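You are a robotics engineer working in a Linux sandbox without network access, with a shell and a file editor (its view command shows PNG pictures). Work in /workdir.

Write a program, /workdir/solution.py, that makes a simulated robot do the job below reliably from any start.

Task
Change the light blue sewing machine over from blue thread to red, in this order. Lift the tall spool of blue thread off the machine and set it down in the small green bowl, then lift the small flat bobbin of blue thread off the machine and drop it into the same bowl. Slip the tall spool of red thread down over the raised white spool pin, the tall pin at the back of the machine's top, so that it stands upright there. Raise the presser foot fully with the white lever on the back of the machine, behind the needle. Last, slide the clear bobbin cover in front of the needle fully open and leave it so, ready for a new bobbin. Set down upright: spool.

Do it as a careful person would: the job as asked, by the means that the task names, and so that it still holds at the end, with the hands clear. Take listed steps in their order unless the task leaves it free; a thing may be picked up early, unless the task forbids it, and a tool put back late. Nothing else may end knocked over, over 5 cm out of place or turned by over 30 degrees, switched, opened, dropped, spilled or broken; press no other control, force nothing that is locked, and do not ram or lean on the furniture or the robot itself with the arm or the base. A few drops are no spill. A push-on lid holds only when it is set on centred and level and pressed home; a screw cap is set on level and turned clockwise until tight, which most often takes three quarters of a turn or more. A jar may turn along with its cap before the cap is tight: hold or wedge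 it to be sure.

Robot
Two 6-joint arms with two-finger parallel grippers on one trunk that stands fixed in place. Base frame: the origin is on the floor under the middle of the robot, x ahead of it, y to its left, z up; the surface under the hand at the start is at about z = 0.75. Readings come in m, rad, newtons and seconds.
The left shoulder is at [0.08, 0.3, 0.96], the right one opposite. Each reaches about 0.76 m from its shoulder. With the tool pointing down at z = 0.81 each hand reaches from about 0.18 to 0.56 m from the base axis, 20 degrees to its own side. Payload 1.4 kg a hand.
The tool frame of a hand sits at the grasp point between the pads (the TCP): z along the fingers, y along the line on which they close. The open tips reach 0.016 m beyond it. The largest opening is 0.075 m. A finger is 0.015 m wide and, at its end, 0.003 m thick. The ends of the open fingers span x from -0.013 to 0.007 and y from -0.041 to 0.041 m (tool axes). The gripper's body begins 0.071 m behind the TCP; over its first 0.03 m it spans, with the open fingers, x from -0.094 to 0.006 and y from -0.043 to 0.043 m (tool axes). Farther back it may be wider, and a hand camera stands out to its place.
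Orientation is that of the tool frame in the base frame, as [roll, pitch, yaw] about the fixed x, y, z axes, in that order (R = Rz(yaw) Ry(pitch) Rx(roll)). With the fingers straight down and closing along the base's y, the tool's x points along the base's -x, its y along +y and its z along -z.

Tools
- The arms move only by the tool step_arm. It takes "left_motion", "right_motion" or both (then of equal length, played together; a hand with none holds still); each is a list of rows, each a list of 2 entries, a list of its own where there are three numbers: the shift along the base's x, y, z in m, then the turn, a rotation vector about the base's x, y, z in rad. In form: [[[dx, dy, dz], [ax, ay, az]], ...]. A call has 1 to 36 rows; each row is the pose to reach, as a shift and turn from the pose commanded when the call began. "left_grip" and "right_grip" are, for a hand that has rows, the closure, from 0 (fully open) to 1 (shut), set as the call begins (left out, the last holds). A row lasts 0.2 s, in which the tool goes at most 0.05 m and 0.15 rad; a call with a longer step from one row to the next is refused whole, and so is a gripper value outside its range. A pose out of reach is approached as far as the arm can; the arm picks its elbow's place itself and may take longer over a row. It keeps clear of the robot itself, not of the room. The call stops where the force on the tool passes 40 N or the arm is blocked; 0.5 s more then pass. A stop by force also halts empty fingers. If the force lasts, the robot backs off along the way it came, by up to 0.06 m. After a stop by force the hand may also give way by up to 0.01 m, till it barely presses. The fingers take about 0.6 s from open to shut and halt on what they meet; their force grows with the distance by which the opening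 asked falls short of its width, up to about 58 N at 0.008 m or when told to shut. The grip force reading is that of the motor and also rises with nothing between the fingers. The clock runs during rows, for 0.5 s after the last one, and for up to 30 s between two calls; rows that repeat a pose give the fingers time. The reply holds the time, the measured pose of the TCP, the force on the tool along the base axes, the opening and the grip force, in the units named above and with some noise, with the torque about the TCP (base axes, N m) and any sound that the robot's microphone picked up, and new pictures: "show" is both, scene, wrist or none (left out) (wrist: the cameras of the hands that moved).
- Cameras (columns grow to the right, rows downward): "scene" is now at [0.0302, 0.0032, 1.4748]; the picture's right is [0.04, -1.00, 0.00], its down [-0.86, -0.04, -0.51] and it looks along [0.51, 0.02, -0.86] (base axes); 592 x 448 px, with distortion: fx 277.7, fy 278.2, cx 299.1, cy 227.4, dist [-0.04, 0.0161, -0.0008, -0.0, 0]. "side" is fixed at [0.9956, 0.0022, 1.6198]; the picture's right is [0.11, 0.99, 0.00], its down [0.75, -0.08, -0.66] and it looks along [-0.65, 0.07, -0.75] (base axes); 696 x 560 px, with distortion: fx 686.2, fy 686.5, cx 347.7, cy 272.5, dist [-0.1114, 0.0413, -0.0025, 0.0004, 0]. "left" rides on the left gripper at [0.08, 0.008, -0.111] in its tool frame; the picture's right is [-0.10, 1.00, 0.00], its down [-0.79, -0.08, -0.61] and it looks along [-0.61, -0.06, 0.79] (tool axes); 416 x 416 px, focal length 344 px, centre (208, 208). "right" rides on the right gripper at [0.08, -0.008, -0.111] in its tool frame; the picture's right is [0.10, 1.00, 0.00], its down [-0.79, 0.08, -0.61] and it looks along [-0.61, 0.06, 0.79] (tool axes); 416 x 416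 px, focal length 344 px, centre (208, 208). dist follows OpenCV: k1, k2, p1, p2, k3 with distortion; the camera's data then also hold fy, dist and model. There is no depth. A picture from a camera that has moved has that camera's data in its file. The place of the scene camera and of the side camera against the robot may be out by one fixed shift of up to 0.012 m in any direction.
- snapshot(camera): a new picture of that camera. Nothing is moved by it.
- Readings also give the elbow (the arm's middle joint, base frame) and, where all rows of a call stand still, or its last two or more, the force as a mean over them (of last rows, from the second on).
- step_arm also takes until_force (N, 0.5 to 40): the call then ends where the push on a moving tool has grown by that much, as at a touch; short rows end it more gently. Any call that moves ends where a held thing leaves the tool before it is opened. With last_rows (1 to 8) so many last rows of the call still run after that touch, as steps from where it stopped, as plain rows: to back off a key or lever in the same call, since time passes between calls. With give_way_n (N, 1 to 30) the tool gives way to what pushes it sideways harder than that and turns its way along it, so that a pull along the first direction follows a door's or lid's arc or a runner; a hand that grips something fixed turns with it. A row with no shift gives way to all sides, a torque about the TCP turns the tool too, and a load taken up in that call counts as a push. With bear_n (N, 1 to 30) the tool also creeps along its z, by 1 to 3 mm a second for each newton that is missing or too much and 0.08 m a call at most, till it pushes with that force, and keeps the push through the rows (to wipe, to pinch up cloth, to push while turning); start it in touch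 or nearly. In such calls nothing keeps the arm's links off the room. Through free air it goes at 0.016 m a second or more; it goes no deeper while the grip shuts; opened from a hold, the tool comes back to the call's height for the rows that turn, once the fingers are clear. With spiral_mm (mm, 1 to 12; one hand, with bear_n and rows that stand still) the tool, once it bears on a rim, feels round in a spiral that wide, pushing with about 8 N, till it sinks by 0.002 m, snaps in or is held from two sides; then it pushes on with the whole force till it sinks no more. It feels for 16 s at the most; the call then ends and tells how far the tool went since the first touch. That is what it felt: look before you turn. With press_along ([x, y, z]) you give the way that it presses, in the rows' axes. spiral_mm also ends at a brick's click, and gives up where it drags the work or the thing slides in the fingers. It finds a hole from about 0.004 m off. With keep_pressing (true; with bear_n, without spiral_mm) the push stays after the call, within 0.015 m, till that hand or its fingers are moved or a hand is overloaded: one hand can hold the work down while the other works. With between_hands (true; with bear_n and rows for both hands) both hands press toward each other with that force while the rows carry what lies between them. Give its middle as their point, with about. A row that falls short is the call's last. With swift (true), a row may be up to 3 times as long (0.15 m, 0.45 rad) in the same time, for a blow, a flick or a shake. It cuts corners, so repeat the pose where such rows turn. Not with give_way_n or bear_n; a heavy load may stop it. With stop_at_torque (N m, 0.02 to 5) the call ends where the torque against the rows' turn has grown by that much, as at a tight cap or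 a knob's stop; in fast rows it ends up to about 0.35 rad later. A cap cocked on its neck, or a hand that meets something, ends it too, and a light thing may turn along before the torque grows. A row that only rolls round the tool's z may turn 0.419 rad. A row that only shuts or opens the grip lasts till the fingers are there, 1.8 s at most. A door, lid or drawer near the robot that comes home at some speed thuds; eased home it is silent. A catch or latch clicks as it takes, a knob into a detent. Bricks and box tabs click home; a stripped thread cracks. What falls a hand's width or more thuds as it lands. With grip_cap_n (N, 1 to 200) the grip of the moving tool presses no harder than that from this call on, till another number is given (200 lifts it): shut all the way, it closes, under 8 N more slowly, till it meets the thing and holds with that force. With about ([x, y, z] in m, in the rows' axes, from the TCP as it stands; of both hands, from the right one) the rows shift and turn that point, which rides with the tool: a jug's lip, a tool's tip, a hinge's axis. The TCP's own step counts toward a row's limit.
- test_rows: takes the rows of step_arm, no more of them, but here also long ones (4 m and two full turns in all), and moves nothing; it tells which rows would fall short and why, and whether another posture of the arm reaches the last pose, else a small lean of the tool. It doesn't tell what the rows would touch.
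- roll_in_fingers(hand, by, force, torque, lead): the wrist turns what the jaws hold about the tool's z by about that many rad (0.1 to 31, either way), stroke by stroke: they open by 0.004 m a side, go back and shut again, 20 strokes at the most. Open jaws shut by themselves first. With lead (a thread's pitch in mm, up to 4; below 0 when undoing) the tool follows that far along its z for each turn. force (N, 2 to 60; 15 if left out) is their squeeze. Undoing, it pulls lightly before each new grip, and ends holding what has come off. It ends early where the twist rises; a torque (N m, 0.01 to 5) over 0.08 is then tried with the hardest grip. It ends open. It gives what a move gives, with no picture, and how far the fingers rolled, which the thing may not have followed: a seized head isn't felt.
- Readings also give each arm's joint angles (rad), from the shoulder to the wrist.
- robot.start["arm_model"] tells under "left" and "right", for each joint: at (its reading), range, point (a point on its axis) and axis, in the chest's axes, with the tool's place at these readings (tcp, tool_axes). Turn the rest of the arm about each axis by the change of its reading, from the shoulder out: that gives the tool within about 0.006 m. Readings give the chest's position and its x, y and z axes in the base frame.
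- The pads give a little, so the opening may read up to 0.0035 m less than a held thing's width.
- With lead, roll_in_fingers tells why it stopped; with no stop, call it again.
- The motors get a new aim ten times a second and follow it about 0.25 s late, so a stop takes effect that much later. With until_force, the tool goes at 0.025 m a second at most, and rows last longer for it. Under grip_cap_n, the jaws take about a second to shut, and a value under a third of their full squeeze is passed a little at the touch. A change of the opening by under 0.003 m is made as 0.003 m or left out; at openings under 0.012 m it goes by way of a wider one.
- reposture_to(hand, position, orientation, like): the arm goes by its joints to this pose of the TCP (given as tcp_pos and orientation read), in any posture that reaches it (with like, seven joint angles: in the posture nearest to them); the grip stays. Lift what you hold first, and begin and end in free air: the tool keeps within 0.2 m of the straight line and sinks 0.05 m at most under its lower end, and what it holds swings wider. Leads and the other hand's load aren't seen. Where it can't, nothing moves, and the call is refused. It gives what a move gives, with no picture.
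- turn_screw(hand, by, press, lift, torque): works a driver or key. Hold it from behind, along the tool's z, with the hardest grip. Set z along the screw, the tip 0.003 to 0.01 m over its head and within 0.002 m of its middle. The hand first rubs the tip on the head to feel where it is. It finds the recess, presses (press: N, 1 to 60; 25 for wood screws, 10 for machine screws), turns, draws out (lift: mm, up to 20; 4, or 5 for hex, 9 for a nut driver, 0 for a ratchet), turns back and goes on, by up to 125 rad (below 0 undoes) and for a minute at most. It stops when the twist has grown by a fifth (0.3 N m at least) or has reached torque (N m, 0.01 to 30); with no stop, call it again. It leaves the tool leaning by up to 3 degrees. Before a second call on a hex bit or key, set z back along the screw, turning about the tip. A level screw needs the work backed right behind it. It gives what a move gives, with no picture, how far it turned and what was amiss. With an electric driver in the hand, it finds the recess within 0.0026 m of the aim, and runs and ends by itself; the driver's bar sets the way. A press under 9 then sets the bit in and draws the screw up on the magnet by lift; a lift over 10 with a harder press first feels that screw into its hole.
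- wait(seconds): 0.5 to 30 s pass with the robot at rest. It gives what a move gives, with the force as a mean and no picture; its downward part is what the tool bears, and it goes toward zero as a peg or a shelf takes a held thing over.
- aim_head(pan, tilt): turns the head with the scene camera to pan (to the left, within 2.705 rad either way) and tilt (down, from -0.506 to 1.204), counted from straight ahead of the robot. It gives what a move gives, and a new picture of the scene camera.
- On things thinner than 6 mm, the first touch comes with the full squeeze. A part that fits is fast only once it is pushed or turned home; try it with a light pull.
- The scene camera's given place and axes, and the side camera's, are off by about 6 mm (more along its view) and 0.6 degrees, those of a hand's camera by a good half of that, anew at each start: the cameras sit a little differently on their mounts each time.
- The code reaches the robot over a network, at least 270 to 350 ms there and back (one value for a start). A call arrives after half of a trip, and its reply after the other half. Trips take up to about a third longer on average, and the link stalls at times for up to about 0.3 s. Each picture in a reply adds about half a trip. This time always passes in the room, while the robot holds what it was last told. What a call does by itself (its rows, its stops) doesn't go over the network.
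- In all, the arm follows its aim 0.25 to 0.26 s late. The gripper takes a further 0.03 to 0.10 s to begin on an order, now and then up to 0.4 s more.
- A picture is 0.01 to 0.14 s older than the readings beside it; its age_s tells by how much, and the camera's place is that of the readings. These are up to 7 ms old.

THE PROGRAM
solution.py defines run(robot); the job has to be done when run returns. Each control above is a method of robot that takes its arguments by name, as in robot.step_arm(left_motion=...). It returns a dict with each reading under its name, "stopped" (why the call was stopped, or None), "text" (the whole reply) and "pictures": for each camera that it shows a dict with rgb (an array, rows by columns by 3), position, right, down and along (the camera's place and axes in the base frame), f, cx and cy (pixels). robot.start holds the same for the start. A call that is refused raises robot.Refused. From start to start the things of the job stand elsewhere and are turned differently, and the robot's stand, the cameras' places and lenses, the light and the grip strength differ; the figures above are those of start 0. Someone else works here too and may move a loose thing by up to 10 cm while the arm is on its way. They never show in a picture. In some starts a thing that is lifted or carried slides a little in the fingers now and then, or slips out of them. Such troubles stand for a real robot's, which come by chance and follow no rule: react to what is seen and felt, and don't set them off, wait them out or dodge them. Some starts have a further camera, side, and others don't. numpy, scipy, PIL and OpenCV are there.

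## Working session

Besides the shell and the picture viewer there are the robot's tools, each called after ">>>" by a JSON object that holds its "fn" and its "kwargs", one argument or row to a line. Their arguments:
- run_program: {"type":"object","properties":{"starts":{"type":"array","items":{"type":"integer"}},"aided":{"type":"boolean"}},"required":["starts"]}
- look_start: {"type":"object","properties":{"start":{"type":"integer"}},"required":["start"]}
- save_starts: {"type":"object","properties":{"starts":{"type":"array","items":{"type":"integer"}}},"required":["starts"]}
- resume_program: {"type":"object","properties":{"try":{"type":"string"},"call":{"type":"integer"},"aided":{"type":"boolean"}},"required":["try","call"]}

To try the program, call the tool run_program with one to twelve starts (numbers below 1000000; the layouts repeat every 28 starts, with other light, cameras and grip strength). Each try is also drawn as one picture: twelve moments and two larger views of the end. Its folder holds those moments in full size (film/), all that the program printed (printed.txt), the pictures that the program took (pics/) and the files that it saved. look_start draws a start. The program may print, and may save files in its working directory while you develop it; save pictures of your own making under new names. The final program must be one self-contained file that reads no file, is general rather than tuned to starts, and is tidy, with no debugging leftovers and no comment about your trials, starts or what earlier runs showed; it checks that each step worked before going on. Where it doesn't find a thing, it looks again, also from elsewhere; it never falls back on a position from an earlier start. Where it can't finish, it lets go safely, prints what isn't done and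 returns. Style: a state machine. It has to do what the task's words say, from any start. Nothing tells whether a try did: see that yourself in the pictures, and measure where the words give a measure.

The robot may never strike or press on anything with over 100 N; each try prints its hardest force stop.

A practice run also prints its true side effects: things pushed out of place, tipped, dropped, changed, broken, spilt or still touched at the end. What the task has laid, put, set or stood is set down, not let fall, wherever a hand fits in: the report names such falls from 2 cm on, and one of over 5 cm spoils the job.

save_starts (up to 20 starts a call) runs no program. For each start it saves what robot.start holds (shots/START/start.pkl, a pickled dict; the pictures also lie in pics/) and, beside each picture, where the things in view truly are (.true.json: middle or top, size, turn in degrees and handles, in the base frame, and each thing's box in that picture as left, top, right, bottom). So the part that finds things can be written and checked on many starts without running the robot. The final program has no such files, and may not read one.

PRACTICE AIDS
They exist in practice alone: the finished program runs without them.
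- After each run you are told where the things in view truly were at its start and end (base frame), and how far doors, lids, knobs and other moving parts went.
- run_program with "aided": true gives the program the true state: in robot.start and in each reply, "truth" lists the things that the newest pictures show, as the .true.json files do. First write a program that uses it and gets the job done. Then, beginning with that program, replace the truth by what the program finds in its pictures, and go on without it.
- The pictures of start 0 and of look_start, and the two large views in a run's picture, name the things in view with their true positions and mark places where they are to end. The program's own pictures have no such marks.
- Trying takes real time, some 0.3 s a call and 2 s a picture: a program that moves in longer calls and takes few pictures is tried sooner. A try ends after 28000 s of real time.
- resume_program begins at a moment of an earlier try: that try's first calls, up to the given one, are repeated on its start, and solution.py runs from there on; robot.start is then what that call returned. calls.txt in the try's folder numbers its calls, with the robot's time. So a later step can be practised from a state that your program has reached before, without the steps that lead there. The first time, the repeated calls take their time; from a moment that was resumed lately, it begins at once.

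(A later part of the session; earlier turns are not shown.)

```bash
cd /workdir && sed -n 1,520p solution.py
```

```text
"""Change a sewing machine over from blue thread to red.

The arms' readings are some degrees off, so each arm is calibrated against the machine itself: a model of the
machine's edges is fitted to the hand camera's pictures. All work is planned in the machine's frame, whose origin lies
on the table under the spool pin, with x toward the handwheel, y toward the machine's back and z up.
The job itself is the state machine at the end of the file.
"""
import itertools
from collections import Counter, namedtuple
from enum import Enum

import cv2
import numpy as np
from numpy.lib.stride_tricks import sliding_window_view
from scipy.ndimage import gaussian_filter1d
from scipy.spatial.transform import Rotation

MM = 0.001
DEGREE = np.pi / 180
ALONG, BACK, UP = np.eye(3)


# ---------------------------------------------------------------- geometry
# A pose is a 4x4 matrix. A twist is (shift, turn) about the origin of its frame. Most helpers also take stacks.

def mm(*values):
    return np.array(values, float) * MM


def length(v):
    return np.sqrt(dot(v, v))


def unit(v):
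    v = np.asarray(v, float)
    return v / np.maximum(length(v), 1e-12)[..., None]


def dot(a, b):
    return np.einsum('...i,...i', a, b)


def skew(v):
    return np.cross(np.eye(3), np.asarray(v, float)[..., None, :])


def rotm(v):
    K, half_turns = skew(v), length(v)[..., None, None] / np.pi
    return np.eye(3) + np.sinc(half_turns) * K + 0.5 * np.sinc(half_turns / 2) ** 2 * (K @ K)


def rotv(R):
    return Rotation.from_matrix(R.reshape(-1, 3, 3)).as_rotvec().reshape(R.shape[:-1])


def nearest_rotation(M):
    u, _, vt = np.linalg.svd(M)
    return u @ vt


def pose(position=(0, 0, 0), R=np.eye(3)):
    T = np.zeros(np.broadcast_shapes(np.shape(position)[:-1], R.shape[:-2]) + (4, 4))
    T[..., :3, :3], T[..., :3, 3], T[..., 3, 3] = R, position, 1
    return T


def place(T):
    return T[..., :3, 3]


def axes(T):
    return T[..., :3, :3]


def inv(T):
    R = axes(T).swapaxes(-1, -2)
    return pose(-dot(R, place(T)[..., None, :]), R)


def apply(T, points):
    points = np.asarray(points, float)
    return points @ axes(T).swapaxes(-1, -2) + (place(T)[..., None, :] if points.ndim > 1 else place(T))


def shifted(T, shift):
    return pose(place(T) + shift, axes(T))


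def twist_pose(d):
    return pose(d[..., :3], rotm(d[..., 3:]))


def pose_twist(T):
    return np.concatenate([place(T), rotv(axes(T))], -1)


def difference(A, B):
    """The shift and the turn, along the outer frame's axes, that take pose B to pose A."""
    return np.concatenate([place(A) - place(B), rotv(axes(A) @ axes(B).swapaxes(-1, -2))], -1)


def between(A, B, shares):
    step = np.outer(shares, difference(B, A))
    return pose(place(A) + step[:, :3], rotm(step[:, 3:]) @ axes(A))


def spread(shift, turn):
    """Covariance of a twist from standard deviations in mm and degrees."""
    return np.diag(np.r_[np.ones(3) * shift * MM, np.ones(3) * turn * DEGREE] ** 2 + 1e-14)


def carried(covariance, T):
    """The covariance of a twist in the frame T, as one in the frame that T is given in."""
    A = np.block([[axes(T), skew(place(T)) @ axes(T)], [np.zeros((3, 3)), axes(T)]])
    return A @ covariance @ A.T


def level(heading):
    """The level direction of this heading in degrees."""
    heading = np.radians(heading)
    return np.stack([np.cos(heading), np.sin(heading), 0 * heading], -1)


def heading_of(v):
    return np.degrees(np.arctan2(v[..., 1], v[..., 0]))


def turned(degrees, axis=UP):
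    return pose(R=rotm(np.multiply.outer(np.radians(degrees), axis)))


def hand_pose(position, heading, pitch, roll=0.0):
    """Tool pose with the fingers pointing along `heading` and `pitch` degrees below level."""
    return pose(position) @ turned(heading) @ turned(np.add(pitch, 90), BACK) @ turned(roll)


def grid(*ranges):
    """All combinations of the values, as one array for each range."""
    return np.array(list(itertools.product(*ranges)), float).T


# ---------------------------------------------------------------- shapes
# Things are found by their edges. Each edge names the colour mix that rises when one leaves the thing across it.

LIGHTER, DARKER, LESS_BLUE, BLUER, LESS_RED, LESS_NAVY, WARMER, ANY_CHANGE = range(8)
COLOUR_MIX = np.array([[.35, .45, .2], [-.35, -.45, -.2], [1, 0, -1], [-1, 0, 1], [-.8, 1, 0], [.4, .6, -.8],
                       [1, .3, -.6], [.2, .3, .5]], np.float32)


class Shape:
    """Edge samples of a rigid thing, given in mm in its own frame."""

    def __init__(self, grazing=0.2):
        self.grazing = grazing                       # a face that is turned to the eye by less than this shows nothing
        self.parts = []

    def _add(self, name, mix, painted, centre, tangent, face1, face2, radius):
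        centre = np.atleast_2d(centre) * MM
        vectors = [np.broadcast_to(unit(v), centre.shape) for v in (tangent, face1, face2)]
        numbers = [np.broadcast_to(v, len(centre)) for v in (radius * MM, mix, painted, name)]
        self.parts.append([centre] + vectors + numbers)

    def ridge(self, name, mix, centre, tangent, face1, face2, radius=0.0):
        """A rounded edge between two faces; it shows where it lies on the outline."""
        self._add(name, mix, False, centre, tangent, face1, face2, radius)

    def mark(self, name, mix, centre, outward, face):
        """A change of colour on a face; it shows where the face does."""
        self._add(name, mix, True, centre, np.cross(face, outward), face, outward, 0.0)

    def line(self, name, mix, start, end, outward, face, step=0.7):
        """A straight edge that shows wherever `face` does."""
        self._add(name, mix, True, along(start, end, step), np.subtract(end, start), face, outward, 0.0)

    def rod(self, name, mix, start, end, radius, step=1.0):
        """The two sides of a round bar."""
        axis = unit(np.subtract(end, start))
        a = unit(np.cross(axis, [0.6, 0.64, 0.48]))
        faces = [a, np.cross(axis, a), -a, -np.cross(axis, a), a]
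        for face1, face2 in zip(faces, faces[1:]):
            self.ridge(name, mix, along(start, end, step), axis, face1, face2, radius)

    def rim(self, name, mix, centre, face, radius):
        """The round end of a bar."""
        out = fan(face, radius)
        self.ridge(name, mix, centre + radius * out, np.cross(face, out), face, out)

    def lathe(self, name, mix, profile):
        """A body of revolution about z; the profile of (radius, z) runs from the bottom round to the top."""
        ways = unit(np.diff(profile, axis=0))
        for (radius, z), below, above in zip(profile[1:], ways, ways[1:]):
            out = fan(UP, radius)
            self.ridge(name, mix, radius * out + z * UP, np.cross(UP, out),
                       below[1] * out - below[0] * UP, above[1] * out - above[0] * UP)

    def block(self, name, mix, frame, halves, rounding):
        """A box with rounded edges about the pose `frame`."""
        ways = axes(frame).T
        spans = ways * (np.array(halves) - rounding)[:, None]
        for i, a, b in itertools.product(range(3), (-1, 1), (-1, 1)):
            middle = place(frame) / MM + a * spans[i - 1] + b * spans[i - 2]
            self.ridge(name, mix, along(middle - spans[i], middle + spans[i], 0.8), ways[i],
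                       a * ways[i - 1], b * ways[i - 2], rounding)

    def disc(self, name, mix, centre, face, radius):
        out = fan(face, radius)
        self.mark(name, mix, centre + radius * out, out, face)

    def band(self, name, mix, centre, outward, radius):
        """A change of colour round a bar."""
        out = fan(outward, radius)
        self.mark(name, mix, centre + radius * out, outward, out)

    def panel(self, name, mix, corners, face, step=1.5):
        corners = np.array(corners, float)
        for a, b in zip(corners, np.roll(corners, -1, 0)):
            self.mark(name, mix, along(a, b, step), (a + b) / 2 - corners.mean(0), face)

    def slab(self, name, mix, profile, front, back, rounding):
        """A profile in x and z, drawn out from y = front(points) to y = back, with its edges rounded."""
        points, normals, corners = rounded_outline(profile)
        tangents, radius = np.cross(normals, [0, 1, 0]), rounding(points)
        for y, side in ((front(points), -1), (back, 1)):
            centre = points - radius[:, None] * normals
            centre[:, 1] = y - side * radius
            self.ridge(name, mix, centre, tangents, normals, [0, side, 0], radius)
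        for centre, face1, face2, bend in corners:
            ends = [centre + [0, y, 0] for y in (front(centre[None])[0] + 4, back - 4)]
            self.ridge(name, mix, along(*ends, 2.0), [0, 1, 0], face1, face2, bend)

    def done(self):
        (self.centre, self.tangent, self.face1, self.face2,
         self.radius, self.mix, self.painted, self.name) = map(np.concatenate, zip(*self.parts))
        return self

    def outline(self, eye):
        """Every sample's place and outward direction as seen from `eye`, and whether it shows."""
        to_eye = unit(eye - self.centre)
        distance = np.linalg.norm(eye - self.centre, axis=1)
        lean = self.radius / distance
        seen1, seen2 = dot(self.face1, to_eye) - lean, dot(self.face2, to_eye) - lean
        out = unit(np.cross(self.tangent, to_eye))
        out *= np.where(dot(out, self.face1 + self.face2) < 0, -1, 1)[:, None]
        points = self.centre + self.radius[:, None] * (out + lean[:, None] * to_eye)
        out = np.where(self.painted[:, None], self.face2, out)
        shows = np.where(self.painted, seen1 > self.grazing, seen1 * seen2 < 0)
        return points, out, shows

    def edges(self, eye):
        """Indices, places, outward directions and colour mixes of the samples that show."""
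        points, out, shows = self.outline(eye)
        index = np.flatnonzero(shows)
        return index, points[index], out[index], self.mix[index]


def along(start, end, step):
    start, end = np.asarray(start, float), np.asarray(end, float)
    count = max(1, int(np.linalg.norm(end - start) / step + 0.37))
    return start + np.outer((np.arange(count) + 0.5) / count, end - start)


def fan(axis, radius):
    """Directions all round an axis, about a millimetre apart at this radius."""
    a = unit(np.cross(axis, [0.6, 0.64, 0.48]))
    turn = np.linspace(0, 2 * np.pi, int(np.clip(6.1 * radius, 16, 120)), endpoint=False)
    return np.outer(np.cos(turn), a) + np.outer(np.sin(turn), np.cross(unit(axis), a))


def rounded_outline(profile):
    """Samples of an anticlockwise polygon of (x, z, corner radius): points, normals and the convex corners."""
    vertices = np.array([[x, 0, z] for x, z, _ in profile], float)
    ways = unit(np.roll(vertices, -1, 0) - vertices)
    faces = np.cross([0, 1, 0], ways)
    arcs, corners = [], []
    for i, (_, _, bend) in enumerate(profile):
        side = np.sign(faces[i] @ ways[i - 1])
        centre = vertices[i] - side * bend * (faces[i - 1] + faces[i]) / (1 + faces[i - 1] @ faces[i])
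        normals = unit(along(faces[i - 1], faces[i], 1.7 / bend))
        arcs.append((centre + side * bend * faces[i - 1], centre + side * bend * normals, normals,
                     centre + side * bend * faces[i]))
        if side > 0:
            corners.append((centre, faces[i - 1], faces[i], bend))
    points, normals = [], []
    for i, (_, arc, arc_normals, end) in enumerate(arcs):
        straight = along(end, arcs[(i + 1) % len(arcs)][0], 2.0)
        points += [arc, straight]
        normals += [arc_normals, np.tile(faces[i], (len(straight), 1))]
    return np.concatenate(points), np.concatenate(normals), corners


# ---------------------------------------------------------------- the things

class Machine(Shape):
    """The sewing machine's outline and markings, without the parts of it that hide one another."""

    BODY = [(56.8, 30, 3), (58.4, 235.8, 11.2), (-196.9, 235.8, 13.6), (-197.4, 150.7, 59.3), (-187.5, 125.9, 14.3),
            (-110.8, 125.9, 8.9), (-109.5, 161.8, 14.5), (-29.7, 161.8, 17.5), (-29.7, 67, 21.3), (-213.7, 67, 4),
            (-213.7, 25.2, 17.8), (-105.9, 25.2, 1), (-105.9, 30, 1)]
    BASE = [(59.6, 2.8, 2.5), (59.6, 40.4, 3), (-107.4, 40.4, 3), (-107.4, 12.7, 1), (-207.5, 12.7, 3),
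            (-207.5, 2.8, 2.5)]
    SCREWS = [(-173.1, 199.5), (-63, 199.5), (36.9, 199.5), (16.4, 89.6), (-163.5, 45.4)]
    FRONT, REAR, BASE_FRONT, BASE_REAR = -78.9, 18.9, -82.4, 22.4
    DIAL, DIAL_RADIUS = np.array([-77.2, -92.5, 197.9]), 24.8
    AIR, IN_BODY, IN_BASE, IN_DIAL = range(4)

    def __init__(self):
        super().__init__()
        self.slab('body', LESS_BLUE, self.BODY, self.front, self.REAR,
                  lambda p: np.where((p[:, 2] < 80) & (p[:, 0] < 0), 4.2, 5.5))
        self.slab('base', WARMER, self.BASE, lambda p: np.full(len(p), self.BASE_FRONT), self.BASE_REAR,
                  lambda p: np.full(len(p), 2.0))
        for y, face in ((self.FRONT, -BACK), (self.REAR, BACK)):
            self.mark('joint', LIGHTER, along((-102, y, 40.8), (50, y, 40.8), 2), UP, face)
        for x, z in self.SCREWS:
            self.disc('screw', BLUER, (x, self.REAR, z), BACK, 2.8)
        for name, mix, face, y, (x0, x1, z0, z1) in (('label', BLUER, BACK, 19.2, (-10.4, 39.6, 118.4, 140.6)),
                                                     ('slot', LIGHTER, BACK, 18.9, (-153.9, -144.3, 139.4, 161.5)),
                                                     ('plate', LIGHTER, -BACK, -79.1, (-43.2, 47.5, 186.5, 208.4))):
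            self.panel(name, mix, [(x0, y, z0), (x1, y, z0), (x1, y, z1), (x0, y, z1)], face)
        self.rim('dial', BLUER, self.DIAL, -BACK, self.DIAL_RADIUS)
        self.rim('dial', BLUER, self.DIAL + 12.6 * BACK, BACK, self.DIAL_RADIUS)
        self.disc('well', LIGHTER, (-148.3, -52, 64.2), UP, 12.3)
        self.done()
        self.section = np.zeros((320, 300), np.uint8)
        for kind, profile in ((self.IN_BODY, self.BODY), (self.IN_BASE, self.BASE)):
            cv2.fillPoly(self.section, [np.int32(np.rint(rounded_outline(profile)[0][:, [2, 0]] + [0, 230]))], kind)

    def front(self, p):
        return self.FRONT + 0.4 * np.maximum(169.2 - p[:, 2], 0) * ((p[:, 0] < -90) & (p[:, 2] > 100))

    def solid(self, points):
        """Which part of the machine each point lies in."""
        p = points.reshape(-1, 3) / MM
        x, y, z = p.T
        kind = self.section[np.clip(np.rint(x + 230).astype(int), 0, 319), np.clip(np.rint(z).astype(int), 0, 299)]
        kind = kind * np.where(kind == self.IN_BODY, (y > self.front(p)) & (y < self.REAR),
                               (y > self.BASE_FRONT) & (y < self.BASE_REAR))
        in_dial = np.hypot(x - self.DIAL[0], z - self.DIAL[2]) < self.DIAL_RADIUS - 1
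        kind[in_dial & (y > self.DIAL[1] + 2) & (y < self.FRONT)] = self.IN_DIAL
        return kind.reshape(points.shape[:-1])

    def hides(self, points, eye):
        ray = np.arange(6, 280, 6)[:, None] * MM * unit(eye - points)[:, None]
        return self.solid(points[:, None] + ray).any(1)

    def edges(self, eye):
        index, points, out, mix = super().edges(eye)
        name, painted = self.name[index], self.painted[index]
        off = np.where(painted[:, None], 4 * self.face1[index] + np.outer(name == 'joint', 2 * UP), 1.5 * out)
        start = points + off * MM
        hidden = self.hides(start, eye) | (self.solid(start) != self.AIR) & (name != 'dial') & ~painted
        behind = self.solid(start[:, None] - np.arange(6, 280, 6)[:, None] * MM * unit(eye - points)[:, None])
        behind = behind[np.arange(len(index)), (behind != self.AIR).argmax(1)] * ~painted
        mix = np.where((name == 'body') & (behind == self.IN_BASE), DARKER, mix)
        faint = np.where(name == 'body', np.isin(behind, (self.IN_BODY, self.IN_DIAL)),
                         (name == 'base') & ((behind != self.AIR) | (points[:, 2] < 5 * MM)))
        keep = ~hidden & ~faint
        return index[keep], points[keep], out[keep], mix[keep]


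MACHINE = Machine()

# A finger's outline as the hand camera sees it, in the tool frame, with y counted outward from the pad.
FINGER_OUTLINE = np.array([(-43.6, 0, -39.8), (-31, 0, -20.8), (-17.3, 0, 1), (-4.6, 0, 15.2), (6.3, 0, 15.2),
                           (6.3, 2.7, 15.2), (8.9, 5.9, -15.1), (8.9, 19.2, -46.8)])


def on_finger(points, side, gap):
    return (np.asarray(points, float) + [0, gap / MM / 2, 0]) * [1, side, 1]


def fingers_shape(gap):
    shape = Shape()
    for side in (-1, 1):
        corners = on_finger(FINGER_OUTLINE, side, gap)
        outwards = [(-1, 0, .5)] * 3 + [-side * BACK, UP, side * BACK, side * BACK]
        for a, b, outward in zip(corners, corners[1:], outwards):
            shape.line('finger', LIGHTER, a, b, outward, (.6, 0, -.8))
    return shape.done()


TOP, MIDDLE = 236 * MM, mm(-80, -30, 164)
PIN, PIN_TIP = pose(mm(-0.7, 0.1, 236)), mm(-0.7, 0.1, 280.2)
WINDER = pose(mm(19.2, -23.1, 240))
KNOB = pose(mm(41, -19.7, 236))
THREAD_GUIDE = (-150, -118), (-12, 10), (236, 252)
BOWL_FLOOR = 7 * MM
BOWL_WALL = np.array([(0, 4), (24, 4), (40, 11), (52, 26), (58, 44)], float)
BOWL_OUTSIDE = np.array([(28, 4), (40, 9), (49, 17), (55, 27), (58.5, 38), (59.3, 44.5), (58, 46), (55, 46)])


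def pin_shape(mix):
    shape = Shape(grazing=0.08)
    shape.rod('shaft', mix, 4 * UP, 34 * UP, 2.2)
    shape.rod('cap', mix, 37 * UP, 43.3 * UP, 2.7)
    shape.rim('cap', ANY_CHANGE, 44.3 * UP, UP, 2.0)
    shape.disc('seat', LIGHTER, 0.3 * UP, UP, 5.9)
    return shape.done()


def lever_shape():
    """The lever's paddle, without the end that joins the stem."""
    shape = Shape()
    shape.block('paddle', ANY_CHANGE, pose(mm(0, 32.2, -19.3)) @ turned(-37, ALONG), (8.3, 8.2, 2.6), 1.0)
    shape.parts = [part for part in shape.parts if part[0][:, 1].max() > 32 * MM]
    return shape.done()


def lip_shape():
    shape = Shape()
    shape.block('lip', ANY_CHANGE, pose(mm(0, 0, -2.4)), (20.2, 1.4, 2.35), 0.3)
    return shape.done()


# A moving part: its pose when shut, the twist that opens it, and how its surroundings may differ from it.
Part = namedtuple('Part', 'shape shut travel mixes')
LEVER = Part(lever_shape(), pose(mm(-149, 16, 150)), np.r_[0, 0, 0, 55 * DEGREE * ALONG], [BLUER])
COVER = Part(lip_shape(), pose(mm(-147.3, -80.5, 66.4)), np.r_[-34 * MM * BACK, 0, 0, 0], [LIGHTER, BLUER])
BLUISH_PIN, PLAIN_PIN = pin_shape(LESS_BLUE), pin_shape(ANY_CHANGE)
FINGERTIP = mm(6.3, 0, 15.2)


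class Thing:
    """A loose, round thing. Its frame lies in the middle of its foot. `profile` outlines its coloured part in mm."""

    def __init__(self, name, colour, shape, profile, radius, height):
        self.name, self.colour, self.shape = name, colour, shape.done()
        self.radius, self.height, self.middle = radius * MM, height * MM, height * MM / 2 * UP
        self.skin = np.concatenate([r * fan(UP, 5) + z * UP for r, z in profile]) * MM
        self.rests = [pose()]

    def patch(self, eye):
        """Points that span the coloured part as it shows from `eye`."""
        return self.skin

    def solid(self, foot):
        return post(foot, self.radius / MM, self.height / MM)


class Bowl(Thing):
    def __init__(self):
        shape = Shape()
        shape.lathe('wall', ANY_CHANGE, BOWL_OUTSIDE)
        super().__init__('bowl', 'green', shape, BOWL_OUTSIDE, 60, 46)

    def solid(self, foot):
        return dish(foot)


class Winding(Shape):
    """The outline of the thread on a reel. The flange that is nearer to the eye covers a part of it."""

    def __init__(self, mix, wound, low, high, radius, bore):
        super().__init__(grazing=0.08)
        self.ends, self.reach = mm(low, high), radius * MM
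        self.rod('side', mix, (low + 0.7) * UP, (high - 0.7) * UP, wound)
        for height, outward in ((low, -UP), (high, UP)):
            self.band('end', mix, height * UP, outward, wound)
            self.band('flange', mix, height * UP, outward, radius)
        if bore:
            self.disc('underside', LIGHTER, (0, 0, 0), -UP, bore)
            self.rim('underside', ANY_CHANGE, (0, 0, 0), -UP, radius)

    def edges(self, eye):
        index, points, out, mix = super().edges(eye)
        height = np.clip(eye[2], *self.ends)
        passing = points + (eye - points) * ((height - points[:, 2]) / (eye[2] - points[:, 2]))[:, None]
        shows = np.select([self.name[index] == 'flange', self.name[index] == 'underside'],
                          [np.isclose(points[:, 2], height), eye[2] < 0], length(passing[:, :2]) > self.reach)
        return index[shows], points[shows], out[shows], mix[shows]


class Reel(Thing):
    """Thread wound between two flanges. It stands on one of them or lies on its side.

    Each of its `holds` gives a height on its axis and how far beyond the TCP that point lies in the fingers.
    """

    def __init__(self, name, colour, wound, low, high, radius, height, bore, opening, spin, pitches, holds):
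        shape = Winding({'blue': LESS_NAVY, 'red': LESS_RED}[colour], wound, low, high, radius, bore)
        super().__init__(name, colour, shape, [(wound, low), (wound, high)], radius, height)
        lying = pose(self.radius * UP) @ turned(90, BACK) @ pose(-self.middle)
        self.rests += list(turned(np.arange(0, 180, 15)) @ lying)
        self.opening, self.spins = opening * MM, turned(np.arange(0, 360, spin))
        pitch, level_held, depth = np.array([(pitch, *hold) for pitch in pitches for hold in holds], float).T
        self.grips = hand_pose(np.outer(level_held * MM, UP), 0, pitch) @ pose(np.outer(-depth * MM, UP) - MM * ALONG)
        self.insecurity = (depth / 8) ** 2 + np.maximum(depth - 11, 0)

    def patch(self, eye):
        return self.skin[dot(unit(self.skin * [1, 1, 0]), unit(eye - self.skin)) > -0.1]


BOWL = Bowl()
BOBBIN = Reel('blue bobbin', 'blue', 8.85, 1.5, 9.9, 10, 11.5, None, 34, 5, range(0, 90, 6),
              [(7.5, 6), (10, 6), (7, 9), (9.5, 9), (8, 11)])
BLUE_SPOOL, RED_SPOOL = (Reel(f'{colour} spool', colour, 11.8, 3.1, 41.1, 13, 44, 4, 44, 10,
                              [*range(0, 24, 4), 24, 25, 26, 27, 28, 30, *range(33, 62, 4)],
                              [(22, 7), (28, 0), (34, 0), (36, 6), (39, 10), (42, 14)]) for colour in ('blue', 'red'))

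# ---------------------------------------------------------------- pictures and edge fitting

class View:
    """A picture with its lens. `camera` is its pose as the robot reports it."""

    def __init__(self, picture):
        self.rgb = np.asarray(picture['rgb'], np.float32)
        self.height, self.width = self.rgb.shape[:2]
        self.focal = np.array([picture['f'], picture.get('fy', picture['f'])])
        self.centre = np.array([picture['cx'], picture['cy']]) - 0.5
        self.dist = np.array(picture.get('dist', np.zeros(5)), float)
        ways = np.c_[picture['right'], picture['down'], picture['along']]
        self.camera = pose(picture['position'], nearest_rotation(ways))
        self.clear = np.zeros((self.height, self.width), np.uint8)
        self.clear[3:-3, 3:-3] = 1
        self.anchored = False                        # whether the machine in it has confirmed the camera's pose
        self._slopes = {}

    def project(self, points):
        xy = points[..., :2] / np.maximum(points[..., 2:], 0.005)
        if self.dist.any():
```

```bash
cd /workdir && sed -n 520,1020p solution.py
```

```text
        if self.dist.any():
            k1, k2, p1, p2, k3 = self.dist
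            x, y = xy[..., :1], xy[..., 1:]
            r2 = np.minimum(x * x + y * y, 4.0)
            xy = xy * (1 + r2 * (k1 + r2 * (k2 + r2 * k3))) + np.concatenate(
                [2 * p1 * x * y + p2 * (r2 + 2 * x * x), p1 * (r2 + 2 * y * y) + 2 * p2 * x * y], -1)
        return xy * self.focal + self.centre

    def rays(self, pixels):
        xy = (np.asarray(pixels, float).reshape(-1, 1, 2) - self.centre) / self.focal
        xy = cv2.undistortPoints(xy, np.eye(3), self.dist)[:, 0]
        return np.c_[xy, np.ones(len(xy))]

    def hide(self, points, margin):
        """Leave the convex hull of these points out of all fits."""
        points = apply(inv(self.camera), points)
        if points[:, 2].max() < 0.02:
            return
        hull = cv2.convexHull(np.clip(np.rint(self.project(points)), -5000, 5000).astype(np.int32))
        cv2.fillConvexPoly(self.clear, hull, 0)
        cv2.polylines(self.clear, [hull], True, 0, 2 * margin + 1)

    def is_clear(self, pixels):
        return self.at(self.clear, pixels) > 0

    def shows(self, point):
        """Whether a point lies in the clear part of the picture, with the machine not in front of it."""
        pixel = self.project(apply(inv(self.camera), point))
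        return self.is_clear(pixel) and not MACHINE.hides(point[None], place(self.camera))[0]

    def colours(self, pixels):
        spots = np.asarray(pixels, np.float32).reshape(len(pixels), -1, 2)
        found = cv2.remap(self.rgb, spots, None, cv2.INTER_LINEAR, borderMode=cv2.BORDER_REPLICATE)
        return found.reshape(np.shape(pixels)[:-1] + (3,))

    def tint(self, name):
        """How well each pixel has this colour, from 0 to 1."""
        smooth = cv2.GaussianBlur(self.rgb, (0, 0), 0.7)
        logs = np.log(smooth + 10)
        greys = logs[np.ptp(logs, axis=2) < 0.2]
        r, g, b = np.moveaxis(logs - np.median(greys - greys.mean(1, keepdims=True), 0), 2, 0)
        ramp = lambda value, start, end: np.clip((value - start) / (end - start), 0, 1)
        return {'light blue': ramp(b - r, .1, .5) * ramp(b - r, .8, .6) * ramp(smooth[..., 2], 70, 100),
                'green': ramp(g - (r + b) / 2, .04, .08) * ramp(b - r, -.25, -.12) * ramp(g - b, -.04, .02),
                'red': ramp(r - g, .35, .6) * ramp(g - b, .28, .16),
                'blue': ramp(b - r, .3, .5) * ramp(b - g, .18, .3)}[name]

    def at(self, image, pixels):
        u = np.clip(np.rint(pixels[..., 0]).astype(int), 0, self.width - 1)
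        v = np.clip(np.rint(pixels[..., 1]).astype(int), 0, self.height - 1)
        return image[v, u]

    def slopes(self, blur):
        """Per colour mix and pixel the direction of the edge there, of length 0 (none) to 1 (strong)."""
        if blur not in self._slopes:
            smooth = cv2.GaussianBlur(self.rgb, (0, 0), blur)
            brightness = smooth.max(2)[None, :, :, None] + 60
            slope = np.stack([np.moveaxis(np.gradient(smooth, axis=a) @ COLOUR_MIX.T, 2, 0) for a in (1, 0)], -1)
            slope *= 2.5 * blur / brightness
            self._slopes[blur] = slope / (np.linalg.norm(slope, axis=-1, keepdims=True) + 0.09)
        return self._slopes[blur]


class Fit:
    """The pose of a shape in a camera's frame, found from a guess with the covariance of a twist in the shape's frame.

    `hidden` tells for points in the camera's frame whether something covers them.
    """

    def __init__(self, view, shape, guess, covariance, hidden=None):
        self.view, self.shape, self.guess, self.pose = view, shape, guess, guess
        self.covariance, self.hidden = covariance, hidden
        self.information = np.zeros((6, 6))
        self.found = ()
        self._search()
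        for reach in (4.0, 3.0, 2.0, 2.0):
            self._refine(reach)

    @property
    def count(self):
        return int(np.sum(self.found))

    @property
    def share(self):
        return self.count / max(len(self.found), 1)

    @property
    def merit(self):
        return self.count * self.share

    def _samples(self, spacing):
        """The edge samples that show, about `spacing` pixels apart: pixels, normals and how they follow a twist."""
        index, points, out, mix = self.shape.edges(place(inv(self.pose)))
        at = lambda p: self.view.project(apply(self.pose, p))
        pixels = at(points)
        cell = np.c_[np.floor(pixels / spacing), mix]
        keep = np.unique(cell, axis=0, return_index=True)[1]
        keep = keep[apply(self.pose, points[keep])[:, 2] > 0.02]
        keep = keep[~self.hidden(apply(self.pose, points[keep]))] if self.hidden else keep
        index, points, out, mix, pixels = index[keep], points[keep], out[keep], mix[keep], pixels[keep]
        by_shift = np.stack([(at(points + 1e-5 * e) - pixels) / 1e-5 for e in np.eye(3)], -1)
        normals = unit(np.einsum('nij,nj->ni', by_shift, self.shape.tangent[index])[:, ::-1] * [1, -1])
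        normals *= np.sign(np.einsum('ni,nij,nj->n', normals, by_shift, out))[:, None]
        by_twist = np.concatenate([by_shift, np.cross(points[:, None], by_shift)], -1)
        return index, points, pixels, normals, mix, by_twist

    def _search(self):
        """Annealed random search for the pose whose edges agree best with the picture."""
        _, points, pixels, normals, mix, by_twist = self._samples(5.0)
        near = np.all((pixels > -60) & (pixels < [self.view.width + 60, self.view.height + 60]), 1)
        if near.sum() < 8:
            return
        random = np.random.default_rng(0)
        pick = random.permutation(np.flatnonzero(near))[:260]
        points, normals, mix, by_twist = points[pick], normals[pick], mix[pick], by_twist[pick]
        root = np.linalg.cholesky(self.covariance)
        motion = np.einsum('ni,nij->nj', normals, by_twist) @ root
        squares, modes = np.linalg.eigh(motion.T @ motion / len(pick))
        sway = np.sqrt(np.maximum(squares, 1e-9))
        blurs = [b for b in (6.0, 3.0) if b < sway.max() / 1.5] + [1.5, 1.5]
        trials = random.normal(size=(int(np.clip(np.prod(1 + 2.5 * sway / blurs[0]) * 12, 500, 12000)), 6)) * 1.3
        trials[0] = 0
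        for blur in blurs[:1] + blurs:
            at = self.view.project(apply(self.guess @ twist_pose(trials @ (root @ modes).T), points))
            u = np.clip(np.rint(at[..., 0]).astype(int), 0, self.view.width - 1)
            v = np.clip(np.rint(at[..., 1]).astype(int), 0, self.view.height - 1)
            slope = self.view.slopes(blur)[mix, v, u]
            rise, aslant = dot(slope, normals), dot(slope, normals[:, ::-1] * [1, -1])
            agree = np.where(mix == ANY_CHANGE, np.abs(rise), rise) - 0.7 * np.abs(aslant)
            score = np.where(self.view.clear[v, u], np.maximum(agree, 0), 0.15).sum(1) - 0.4 * dot(trials, trials)
            best = trials[np.argsort(-score)[:16]]
            jitter = np.minimum(0.5 * blur / sway, 0.7) * random.normal(size=(50, 16, 6)) * random.random((50, 16, 1))
            trials = np.r_[best, (best + jitter).reshape(-1, 6)]
        self.pose = self.guess @ twist_pose(root @ modes @ best[0])

    def _refine(self, reach):
        """Measure each edge across its line, within `reach` pixels, and fit the pose to the measurements."""
        index, _, pixels, normals, mix, by_twist = self._samples(3.0)
        keep = self.view.is_clear(pixels + 2 * normals) & self.view.is_clear(pixels - 2 * normals)
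        index, pixels, normals, mix, by_twist = index[keep], pixels[keep], normals[keep], mix[keep], by_twist[keep]
        self.found = np.zeros(len(index), bool)
        if len(index) < 6:
            return
        across = np.arange(-reach - 2.5, reach + 2.51, 0.5)
        spots = (pixels[:, None, None] + across[None, :, None, None] * normals[:, None, None]
                 + np.array([-1.0, 0, 1])[None, None, :, None] * (normals[:, ::-1] * [1, -1])[:, None, None])
        colours = self.view.colours(spots).mean(2)
        kernel = np.array([-.15, -.3, -.35, -.2, 0, .2, .35, .3, .15])
        change = sliding_window_view(colours / (colours.max((1, 2), keepdims=True) + 60), 9, 1) @ kernel
        rise = np.where((mix == ANY_CHANGE)[:, None], 0.7 * length(change), dot(change, COLOUR_MIX[mix][:, None]))
        left, middle, right = rise[:, :-2], rise[:, 1:-1], rise[:, 2:]
        places = across[5:-5]
        peaks = np.where((middle >= left) & (middle > right), middle, 0)
        k = (peaks * np.exp(-0.5 * (places / reach) ** 2)).argmax(1)
        n = np.arange(len(k))
        bend = np.minimum(left[n, k] - 2 * middle[n, k] + right[n, k], -1e-9)
        offset = places[k] + 0.25 * np.clip((left[n, k] - right[n, k]) / bend, -1, 1)
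        strength = np.clip((peaks[n, k] - 0.025) / 0.06, 0, 1)
        J = np.einsum('ni,nij->nj', normals, by_twist)
        prior = np.linalg.inv(self.covariance)
        so_far, step = pose_twist(inv(self.guess) @ self.pose), np.zeros(6)
        for _ in range(5):
            error = offset - J @ step
            weight = strength / (1 + (error / (0.3 * reach)) ** 2) ** 2 / 0.8 ** 2
            self.information = J.T @ (J * weight[:, None])
            step = np.linalg.solve(self.information + prior, J.T @ (weight * offset) - prior @ so_far)
        self.pose = self.pose @ twist_pose(step)
        self.found = (strength > 0.15) & (np.abs(offset - J @ step) < 1.2)


# ---------------------------------------------------------------- kinematics and calibration

class Chain:
    """An arm's joints as the robot describes them. Takes one posture or a stack of them."""

    WEIGHTS = np.array([1, 1, 1, 0.2, 0.2, 0.2])

    def __init__(self, model, chest):
        self.used = np.flatnonzero(np.any(model['axis'], 1))
        self.rest = np.array(model['at'])[self.used]
        self.points = apply(chest, model['point'])[self.used]
        self.ways = unit(model['axis'])[self.used] @ axes(chest).T
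        self.tool = chest @ pose(model['tcp'], nearest_rotation(np.transpose(model['tool_axes'])))
        self.screws = np.zeros((6, 4, 4))
        self.screws[:, :3, :3], self.screws[:, :3, 3] = skew(self.ways), np.cross(self.points, self.ways)
        self.low, self.high = np.array(model['range'])[self.used].T + [[0.05], [-0.05]]
        upper_arm, forearm = unit(np.diff(self.points[1:4], axis=0))
        self.straight_elbow = self.rest[2] - np.arccos(upper_arm @ forearm)
        self.low[2] = self.straight_elbow + 0.3
        self.elbow_up = np.where(np.arange(6) == 2, self.straight_elbow + 0.02, -np.inf)

    def forward(self, q):
        """The tool's pose, and a point on and the direction of each joint's axis."""
        angles = (q - self.rest)[..., None, None]
        links = np.eye(4) + np.sin(angles) * self.screws + (1 - np.cos(angles)) * (self.screws @ self.screws)
        for j in range(1, 6):
            links[..., j, :, :] = links[..., j - 1, :, :] @ links[..., j, :, :]
        return (links[..., 5, :, :] @ self.tool, dot(axes(links), self.points[:, None]) + place(links),
                dot(axes(links), self.ways[:, None]))

    def jacobian(self, q):
        """The tool's pose, and for each joint the shift and turn that it gives the tool."""
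        tool, points, ways = self.forward(q)
        return tool, np.concatenate([np.cross(ways, place(tool)[..., None, :] - points), ways], -1)

    def solve(self, target, q, limited=True):
        """The postures for the target poses, starting from q, and whether they get there."""
        shape = target.shape[:-2]
        q, target = np.broadcast_to(q, shape + (6,)).reshape(-1, 6).copy(), target.reshape(-1, 4, 4)
        busy, size = np.arange(len(q)), np.zeros(len(q))
        for _ in range(30):
            tool, J = self.jacobian(q[busy])
            miss = difference(target[busy], tool) * self.WEIGHTS
            size[busy] = length(miss)
            J = J * self.WEIGHTS
            damping = (2e-5 + 0.05 * size[busy] ** 2)[:, None, None] * np.eye(6)
            step = np.linalg.solve(J @ J.swapaxes(1, 2) + damping, J @ miss[..., None])[..., 0]
            new = q[busy] + step * np.minimum(1, 0.4 / (np.abs(step).max(1, keepdims=True) + 1e-9))
            new = np.clip(new, self.low, self.high) if limited else np.maximum(new, self.elbow_up)
            moving = length(new - q[busy]) > 2e-4
            q[busy], busy = new, busy[moving]
            if not len(busy):
                break
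        return q.reshape(shape + (6,)), size.reshape(shape) < 0.5 * MM

    def sharpened(self, q, reading):
        """Coarse joint readings, bettered by the finer reading of the tool's pose."""
        tool, J = self.jacobian(q)
        weights = np.repeat([5, 0.6], 3)
        J = J * weights
        return q + np.linalg.solve(J @ J.T + np.eye(6), J @ (difference(reading, tool) * weights))

    def slack(self, q):
        """How far the postures keep from the joints' ends, in rad."""
        return np.minimum(q - self.low, self.high - q).min(-1)


class Calibration:
    """Where an arm's hand truly is in the machine's frame, learnt from poses measured with its camera.

    The errors are the joints' offsets, a twist of the arm's root and a twist of the tool. What they leave over is
    taken as a smooth function of the posture (a Gaussian process).
    """

    PRIOR = np.diag(np.r_[np.radians([.6, .6, .6, 4.5, 2, 2.5]), mm(9, 9, 9), np.radians([.6, .6, 1]),
                          mm(2, 2, 2), np.radians([.4, .4, .4])] ** 2)
    BEND_WEIGHTS, BEND_DAMPING = np.array([1, 1, 1, 0.43, 0.43, 0.43]), 1.45e-4
    LEFT_OVER, REACH, NOISE = spread(1.0, 0.2), 0.5, spread(0.2, 0.06)

    def __init__(self, chain, base):
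        self.chain, self.base = chain, base
        self.errors = np.zeros(18)
        self.postures, self.seen, self.noise = np.zeros((0, 6)), np.zeros((0, 4, 4)), np.zeros((0, 6, 6))
        self.slopes, self.precision, self.weights = np.zeros((0, 18)), np.zeros((0, 0)), np.zeros((0, 6))

    def deflection(self, q, errors=None):
        """By how much the links stand off the motors: the offsets, and a bend that makes up for their shift at rest."""
        offsets = (self.errors if errors is None else errors)[..., :6]
        moved = place(self.chain.forward(self.chain.rest + offsets)[0]) - place(self.chain.tool)
        J = self.chain.jacobian(q)[1] * self.BEND_WEIGHTS
        bend = np.linalg.solve(J @ J.swapaxes(-1, -2) + self.BEND_DAMPING * np.eye(6), J[..., :3])
        return offsets - dot(bend, moved[..., None, :])

    def _root(self, errors):
        return twist_pose(errors[..., 6:12]) @ self.base

    def _rigid(self, q, errors):
        return self._root(errors) @ self.chain.forward(q + self.deflection(q, errors))[0] @ twist_pose(errors[..., 12:])

    def _slopes(self, q):
        nudged = self._rigid(q[..., None, :], self.errors + 1e-5 * np.eye(18))
        return pose_twist(inv(self._rigid(q, self.errors))[..., None, :, :] @ nudged).swapaxes(-1, -2) / 1e-5

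    def _likeness(self, q):
        return np.exp(-0.5 * (length(q[..., None, :] - self.postures) / self.REACH) ** 2)

    def _left_over(self, q):
        return twist_pose(self._likeness(q) @ self.weights @ self.LEFT_OVER)

    def tool(self, q):
        return self._rigid(q, self.errors) @ self._left_over(q)

    def joints(self, q):
        return apply(self._root(self.errors), self.chain.forward(q + self.deflection(q))[1])

    def solve(self, target, q):
        """The readings at which the tool is truly at the target poses, and whether it gets there."""
        from_root, elbow = inv(self._root(self.errors)), np.eye(6)[2]
        links = q + self.deflection(q)
        for _ in range(2):
            goal = from_root @ target @ inv(twist_pose(self.errors[12:]) @ self._left_over(q))
            links, reached = self.chain.solve(goal, links, limited=False)
            q = np.maximum(links, self.chain.elbow_up + 0.8)
            for _ in range(6):
                deflection = self.deflection(q)
                miss, slope = links - q - deflection, (self.deflection(q + 1e-3 * elbow) - deflection) / 1e-3
                q = q + miss - slope * np.clip(miss[..., 2:3] / np.maximum(1 + slope[..., 2:3], 0.15), -0.3, 0.3)
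                q = np.maximum(q, self.chain.elbow_up)
        return q, reached & (length(miss) < 1e-3) & (self.slack(q) > 0)

    def slack(self, q):
        """How far the postures keep from the joints' ends and from the arm's farthest reach, in rad."""
        bent, eased = (q[..., 2] + more + self.deflection(q + more * np.eye(6)[2])[..., 2] for more in (0, -0.1))
        return np.min([self.chain.slack(q), bent - self.chain.straight_elbow - 0.22, 10 * (bent - eased)], 0)

    def doubt(self, q):
        """Covariance of the tool's pose, as a twist in its own frame."""
        J = self._slopes(q)
        shared = J @ self.PRIOR @ self.slopes.T + np.kron(self._likeness(q), self.LEFT_OVER)
        return J @ self.PRIOR @ J.T + self.LEFT_OVER + self.NOISE - shared @ self.precision @ shared.T

    def learn(self, q, tool, covariance):
        self.postures, self.seen = np.r_[self.postures, [q]], np.r_[self.seen, [tool]]
        self.noise = np.r_[self.noise, [covariance + self.NOISE]]
        count = len(self.postures)
        noise = np.einsum('ij,iab->iajb', np.eye(count), self.noise).reshape(6 * count, -1)
        unexplained = noise + np.kron(self._likeness(self.postures), self.LEFT_OVER)
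        for _ in range(4 if count < 6 else 1):
            self.slopes = self._slopes(self.postures).reshape(-1, 18)
            misses = pose_twist(inv(self._rigid(self.postures, self.errors)) @ self.seen).ravel()
            self.precision = np.linalg.inv(self.slopes @ self.PRIOR @ self.slopes.T + unexplained)
            weights = self.precision @ (misses + self.slopes @ self.errors)
            self.errors, self.weights = self.PRIOR @ self.slopes.T @ weights, weights.reshape(-1, 6)


# ---------------------------------------------------------------- keeping clear

def box(x, y, z):
    """The distance function of a box, given by its spans in mm."""
    low, high = np.transpose([x, y, z]) * MM

    def distance(points):
        out = np.abs(points - (low + high) / 2) - (high - low) / 2
        return length(np.maximum(out, 0)) + np.minimum(out.max(-1), 0)
    return distance


def post(foot, radius, height):
    """The distance function of a cylinder that stands on the pose `foot`; sizes in mm."""
    def distance(points):
        p = apply(inv(foot), points)
        out = np.stack([length(p[..., :2]) - radius * MM, np.abs(p[..., 2] - height * MM / 2) - height * MM / 2], -1)
        return length(np.maximum(out, 0)) + np.minimum(out.max(-1), 0)
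    return distance


def dish(foot):
    """The distance function of the bowl's wall."""
    def distance(points):
        p = apply(inv(foot), points)
        p = np.stack([length(p[..., :2]), p[..., 2]], -1)[..., None, :]
        a, way = BOWL_WALL[:-1] * MM, np.diff(BOWL_WALL, axis=0) * MM
        return length(p - a - np.clip(dot(p - a, way) / dot(way, way), 0, 1)[..., None] * way).min(-1) - 2 * MM
    return distance


class Room:
    """What the arms keep clear of, by name, in the machine's frame."""

    FAR = 100 * MM

    def __init__(self, base):
        plate = box((-150, 165), (-420, 420), (800, 865))
        mast = box((-100, 0), (-50, 50), (800, 1600))
        self.solids = {
            'table': lambda points: points[..., 2],
            'clutter': lambda points: points[..., 2] - 40 * MM,
            'plate': lambda points: plate(apply(inv(base), points)),
            'mast': lambda points: mast(apply(inv(base), points)),
            'top': box((-198, 59), (-79, 19), (162, 236)),
            'head': box((-198, -110), (-71, 19), (126, 170)),
            'pillar': box((-30, 59), (-79, 19), (0, 170)),
            'bed': box((-214, 60), (-80, 20), (0, 67)),
            'foot': box((-208, 60), (-88, 23), (0, 41)),
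            'needle': box((-163, -135), (-42, 0), (67, 126)),
            'stitch dial': box((-103, -52), (-95, -79), (172, 223)),
            'tension dial': box((-140, -126), (-85, -79), (190, 218)),
            'reverse lever': box((-7, 17), (-97, -79), (90, 112)),
            'handwheel': box((59, 84), (-62, 2), (158, 222)),
            'plugs': box((59, 100), (-65, 0), (0, 110)),
            'thread guide': box(*THREAD_GUIDE),
            'lever': box((-159, -139), (19, 62), (120, 172)),
            'pin': post(PIN, 2.85, 45),
            'pin cap': post(pose(PIN_TIP - 4 * MM * UP), 6, 9),
            'spindle': post(WINDER, 3, 17),
            'knob': post(KNOB, 7.5, 14),
        }

    def clearances(self, centres, radii, ignore=()):
        """For each solid, its least distance from each set of balls; beyond `FAR` it is only a lower bound."""
        centres = np.asfortranarray(centres)
        low, high = centres.reshape(-1, *centres.shape[-2:]).min(0), centres.reshape(-1, *centres.shape[-2:]).max(0)
        least = []
        for solid in (solid for name, solid in self.solids.items() if name not in ignore):
            near = solid((low + high) / 2) - length(high - low) / 2 - radii < self.FAR
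            least.append((solid(centres[..., near, :]) - radii[near]).min(-1, initial=self.FAR))
        return np.stack(least, -1)


def finger_points():
    """Points on a finger, with y counted outward from its pad."""
    sections = np.array([(-71, -70, 24), (-45, -47, 19), (-15, -28, 6), (1, -17.3, 4.5), (15.2, -4.6, 3)])
    points = []
    for z in (15.2, 12, 8, 4, 0, -4, -8, -12, -16, -20, -25, -32, -43, -57, -71):
        top, thickness = (np.interp(z, sections[:, 0], column) for column in sections.T[1:])
        points += [(x, y, z) for x in np.linspace(top, 6.5, 3) for y in (0, thickness)]
    return np.array(points)


def hand_balls(gaps, camera):
    """Centres in the tool frame, and radii, of balls that fill a hand, opened by each of the gaps, and its camera."""
    fingers = [on_finger(finger_points(), side, gap) * MM for side in (-1, 1) for gap in gaps]
    body = grid((-82, -56, -31, -6), (-33, -11, 11, 33), (-86,)).T * MM
    motor = grid((-44,), (0,), (-120, -145, -170)).T * MM
    cube = apply(camera, grid((-12.5, 12.5), (-12.5, 12.5), (-25, 0)).T * MM)
    stalk = np.linspace(mm(-10, 0, -130), cube.mean(0), 5)
    parts = [(np.concatenate(fingers), 0), (body, 15), (motor, 36), (cube, 0), (stalk, 12.5)]
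    return np.concatenate([p for p, _ in parts]), np.concatenate([np.full(len(p), r * MM) for p, r in parts])


def hand_hulls(gap):
    """The corners, in the tool frame, of convex pieces that make up a hand."""
    hulls = [grid((-94, 7), (-75, 75), (-100, -68)).T * MM]
    for side in (-1, 1):
        finger = on_finger(np.r_[finger_points(), FINGER_OUTLINE], side, gap)
        for low, high in ((-21, 16), (-47, -14), (-72, -39)):
            hulls.append(finger[(finger[:, 2] > low) & (finger[:, 2] < high)] * MM)
    return hulls


def camera_hull(camera):
    """The corners, in the tool frame, of a hand's camera with its stalk."""
    return np.r_[apply(camera, grid((-15, 15), (-15, 15), (-27, 2)).T * MM), grid((0,), (-8, 8), (-120, -140)).T * MM]


def arm_balls(joints):
    """Centres and radii of balls along the forearm and the wrist."""
    shares = np.linspace(0, 1, 6)[:, None]
    forearm = joints[..., 2:3, :] * (1 - shares) + joints[..., 3:4, :] * shares
    return np.concatenate([forearm, joints[..., 4:5, :]], -2), np.full(7, 45 * MM)


# ---------------------------------------------------------------- an arm

class Trouble(Exception):
    """A step could not be carried out."""


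class Arm:
    """Moves one arm in the machine's frame, and looks through its camera."""

    LAG = np.array([6, 12, 9, 5, 5, 5]) * 1e-3       # by so much each joint trails its command
    PLAY = np.array([2.8, 0, 0, 0, 0, 0]) * 1e-3     # the first joint has no weight on it to take up its play
    SHAKE = np.outer([.75, -.65, .55, -.45, .37, -.28, .15, 0], [10, 35, -28, 25, 18, 18]) * 1e-3
    SHOULDER, PLANAR = np.eye(6)[1], np.eye(6)[1:4]
    SETTLING = 0.6 * DEGREE                          # the most that a link's deflection changes in a row
    OPEN, SPAN = 75 * MM, 0.58                       # the widest gap; the wrist's farthest distance from the shoulder

    def __init__(self, robot, side):
        self.robot, self.side = robot, side
        start = robot.start
        self.chain = Chain(start['arm_model'][side], pose(start['chest position'], np.transpose(start['chest axes'])))
        self.q = self.chain.rest
        self._read(start)
        self.command = self.reading
        self.calibration = self.room = self.other = None
        self.load = None                             # the thing in the hand
        self.taken = self.held = None                # its pose in the tool frame, at first and as last seen
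        parked = hand_pose((0.28, 0.3 if side == 'left' else -0.3, 1.05), 0, 50)
        self.parked = self.chain.solve(parked, self.chain.rest)[0]
        view = View(start['pictures'][side])
        guess = inv(view.camera) @ self.reading
        fit = Fit(view, fingers_shape(self.gap), guess, carried(spread([2, 2, 4], 0.2), inv(guess)))
        self.camera = inv(fit.pose if fit.share > 0.5 else guess)

    def move_in(self, room, base, other):
        self.room, self.calibration, self.other = room, Calibration(self.chain, base), other

    @property
    def tool(self):
        return self.calibration.tool(self.q)

    @property
    def shoulder(self):
        return self.calibration.joints(self.q)[1]

    def _read(self, reply):
        value = lambda name: np.array(reply[f'{self.side}_{name}'], float)
        self.reading = pose(value('tcp_pos'), Rotation.from_euler('xyz', value('orientation')).as_matrix())
        self.motors = self.chain.sharpened(value('joint angles')[self.chain.used], self.reading)
        self.q = np.clip(self.q, self.motors - self.PLAY, self.motors + self.PLAY)
        self.gap = float(value('finger_gap'))

    # ------------------------------------------------------------ moving

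    def _send(self, commands, **options):
        rows = difference(commands, self.command)
        reply = self.robot.step_arm(**{f'{self.side}_motion': rows.reshape(-1, 2, 3).tolist()}, **options)
        self._read(reply)
        self.command = self.reading if reply['stopped'] else commands[-1]
        if self.load and not self.spans(self.load):
```

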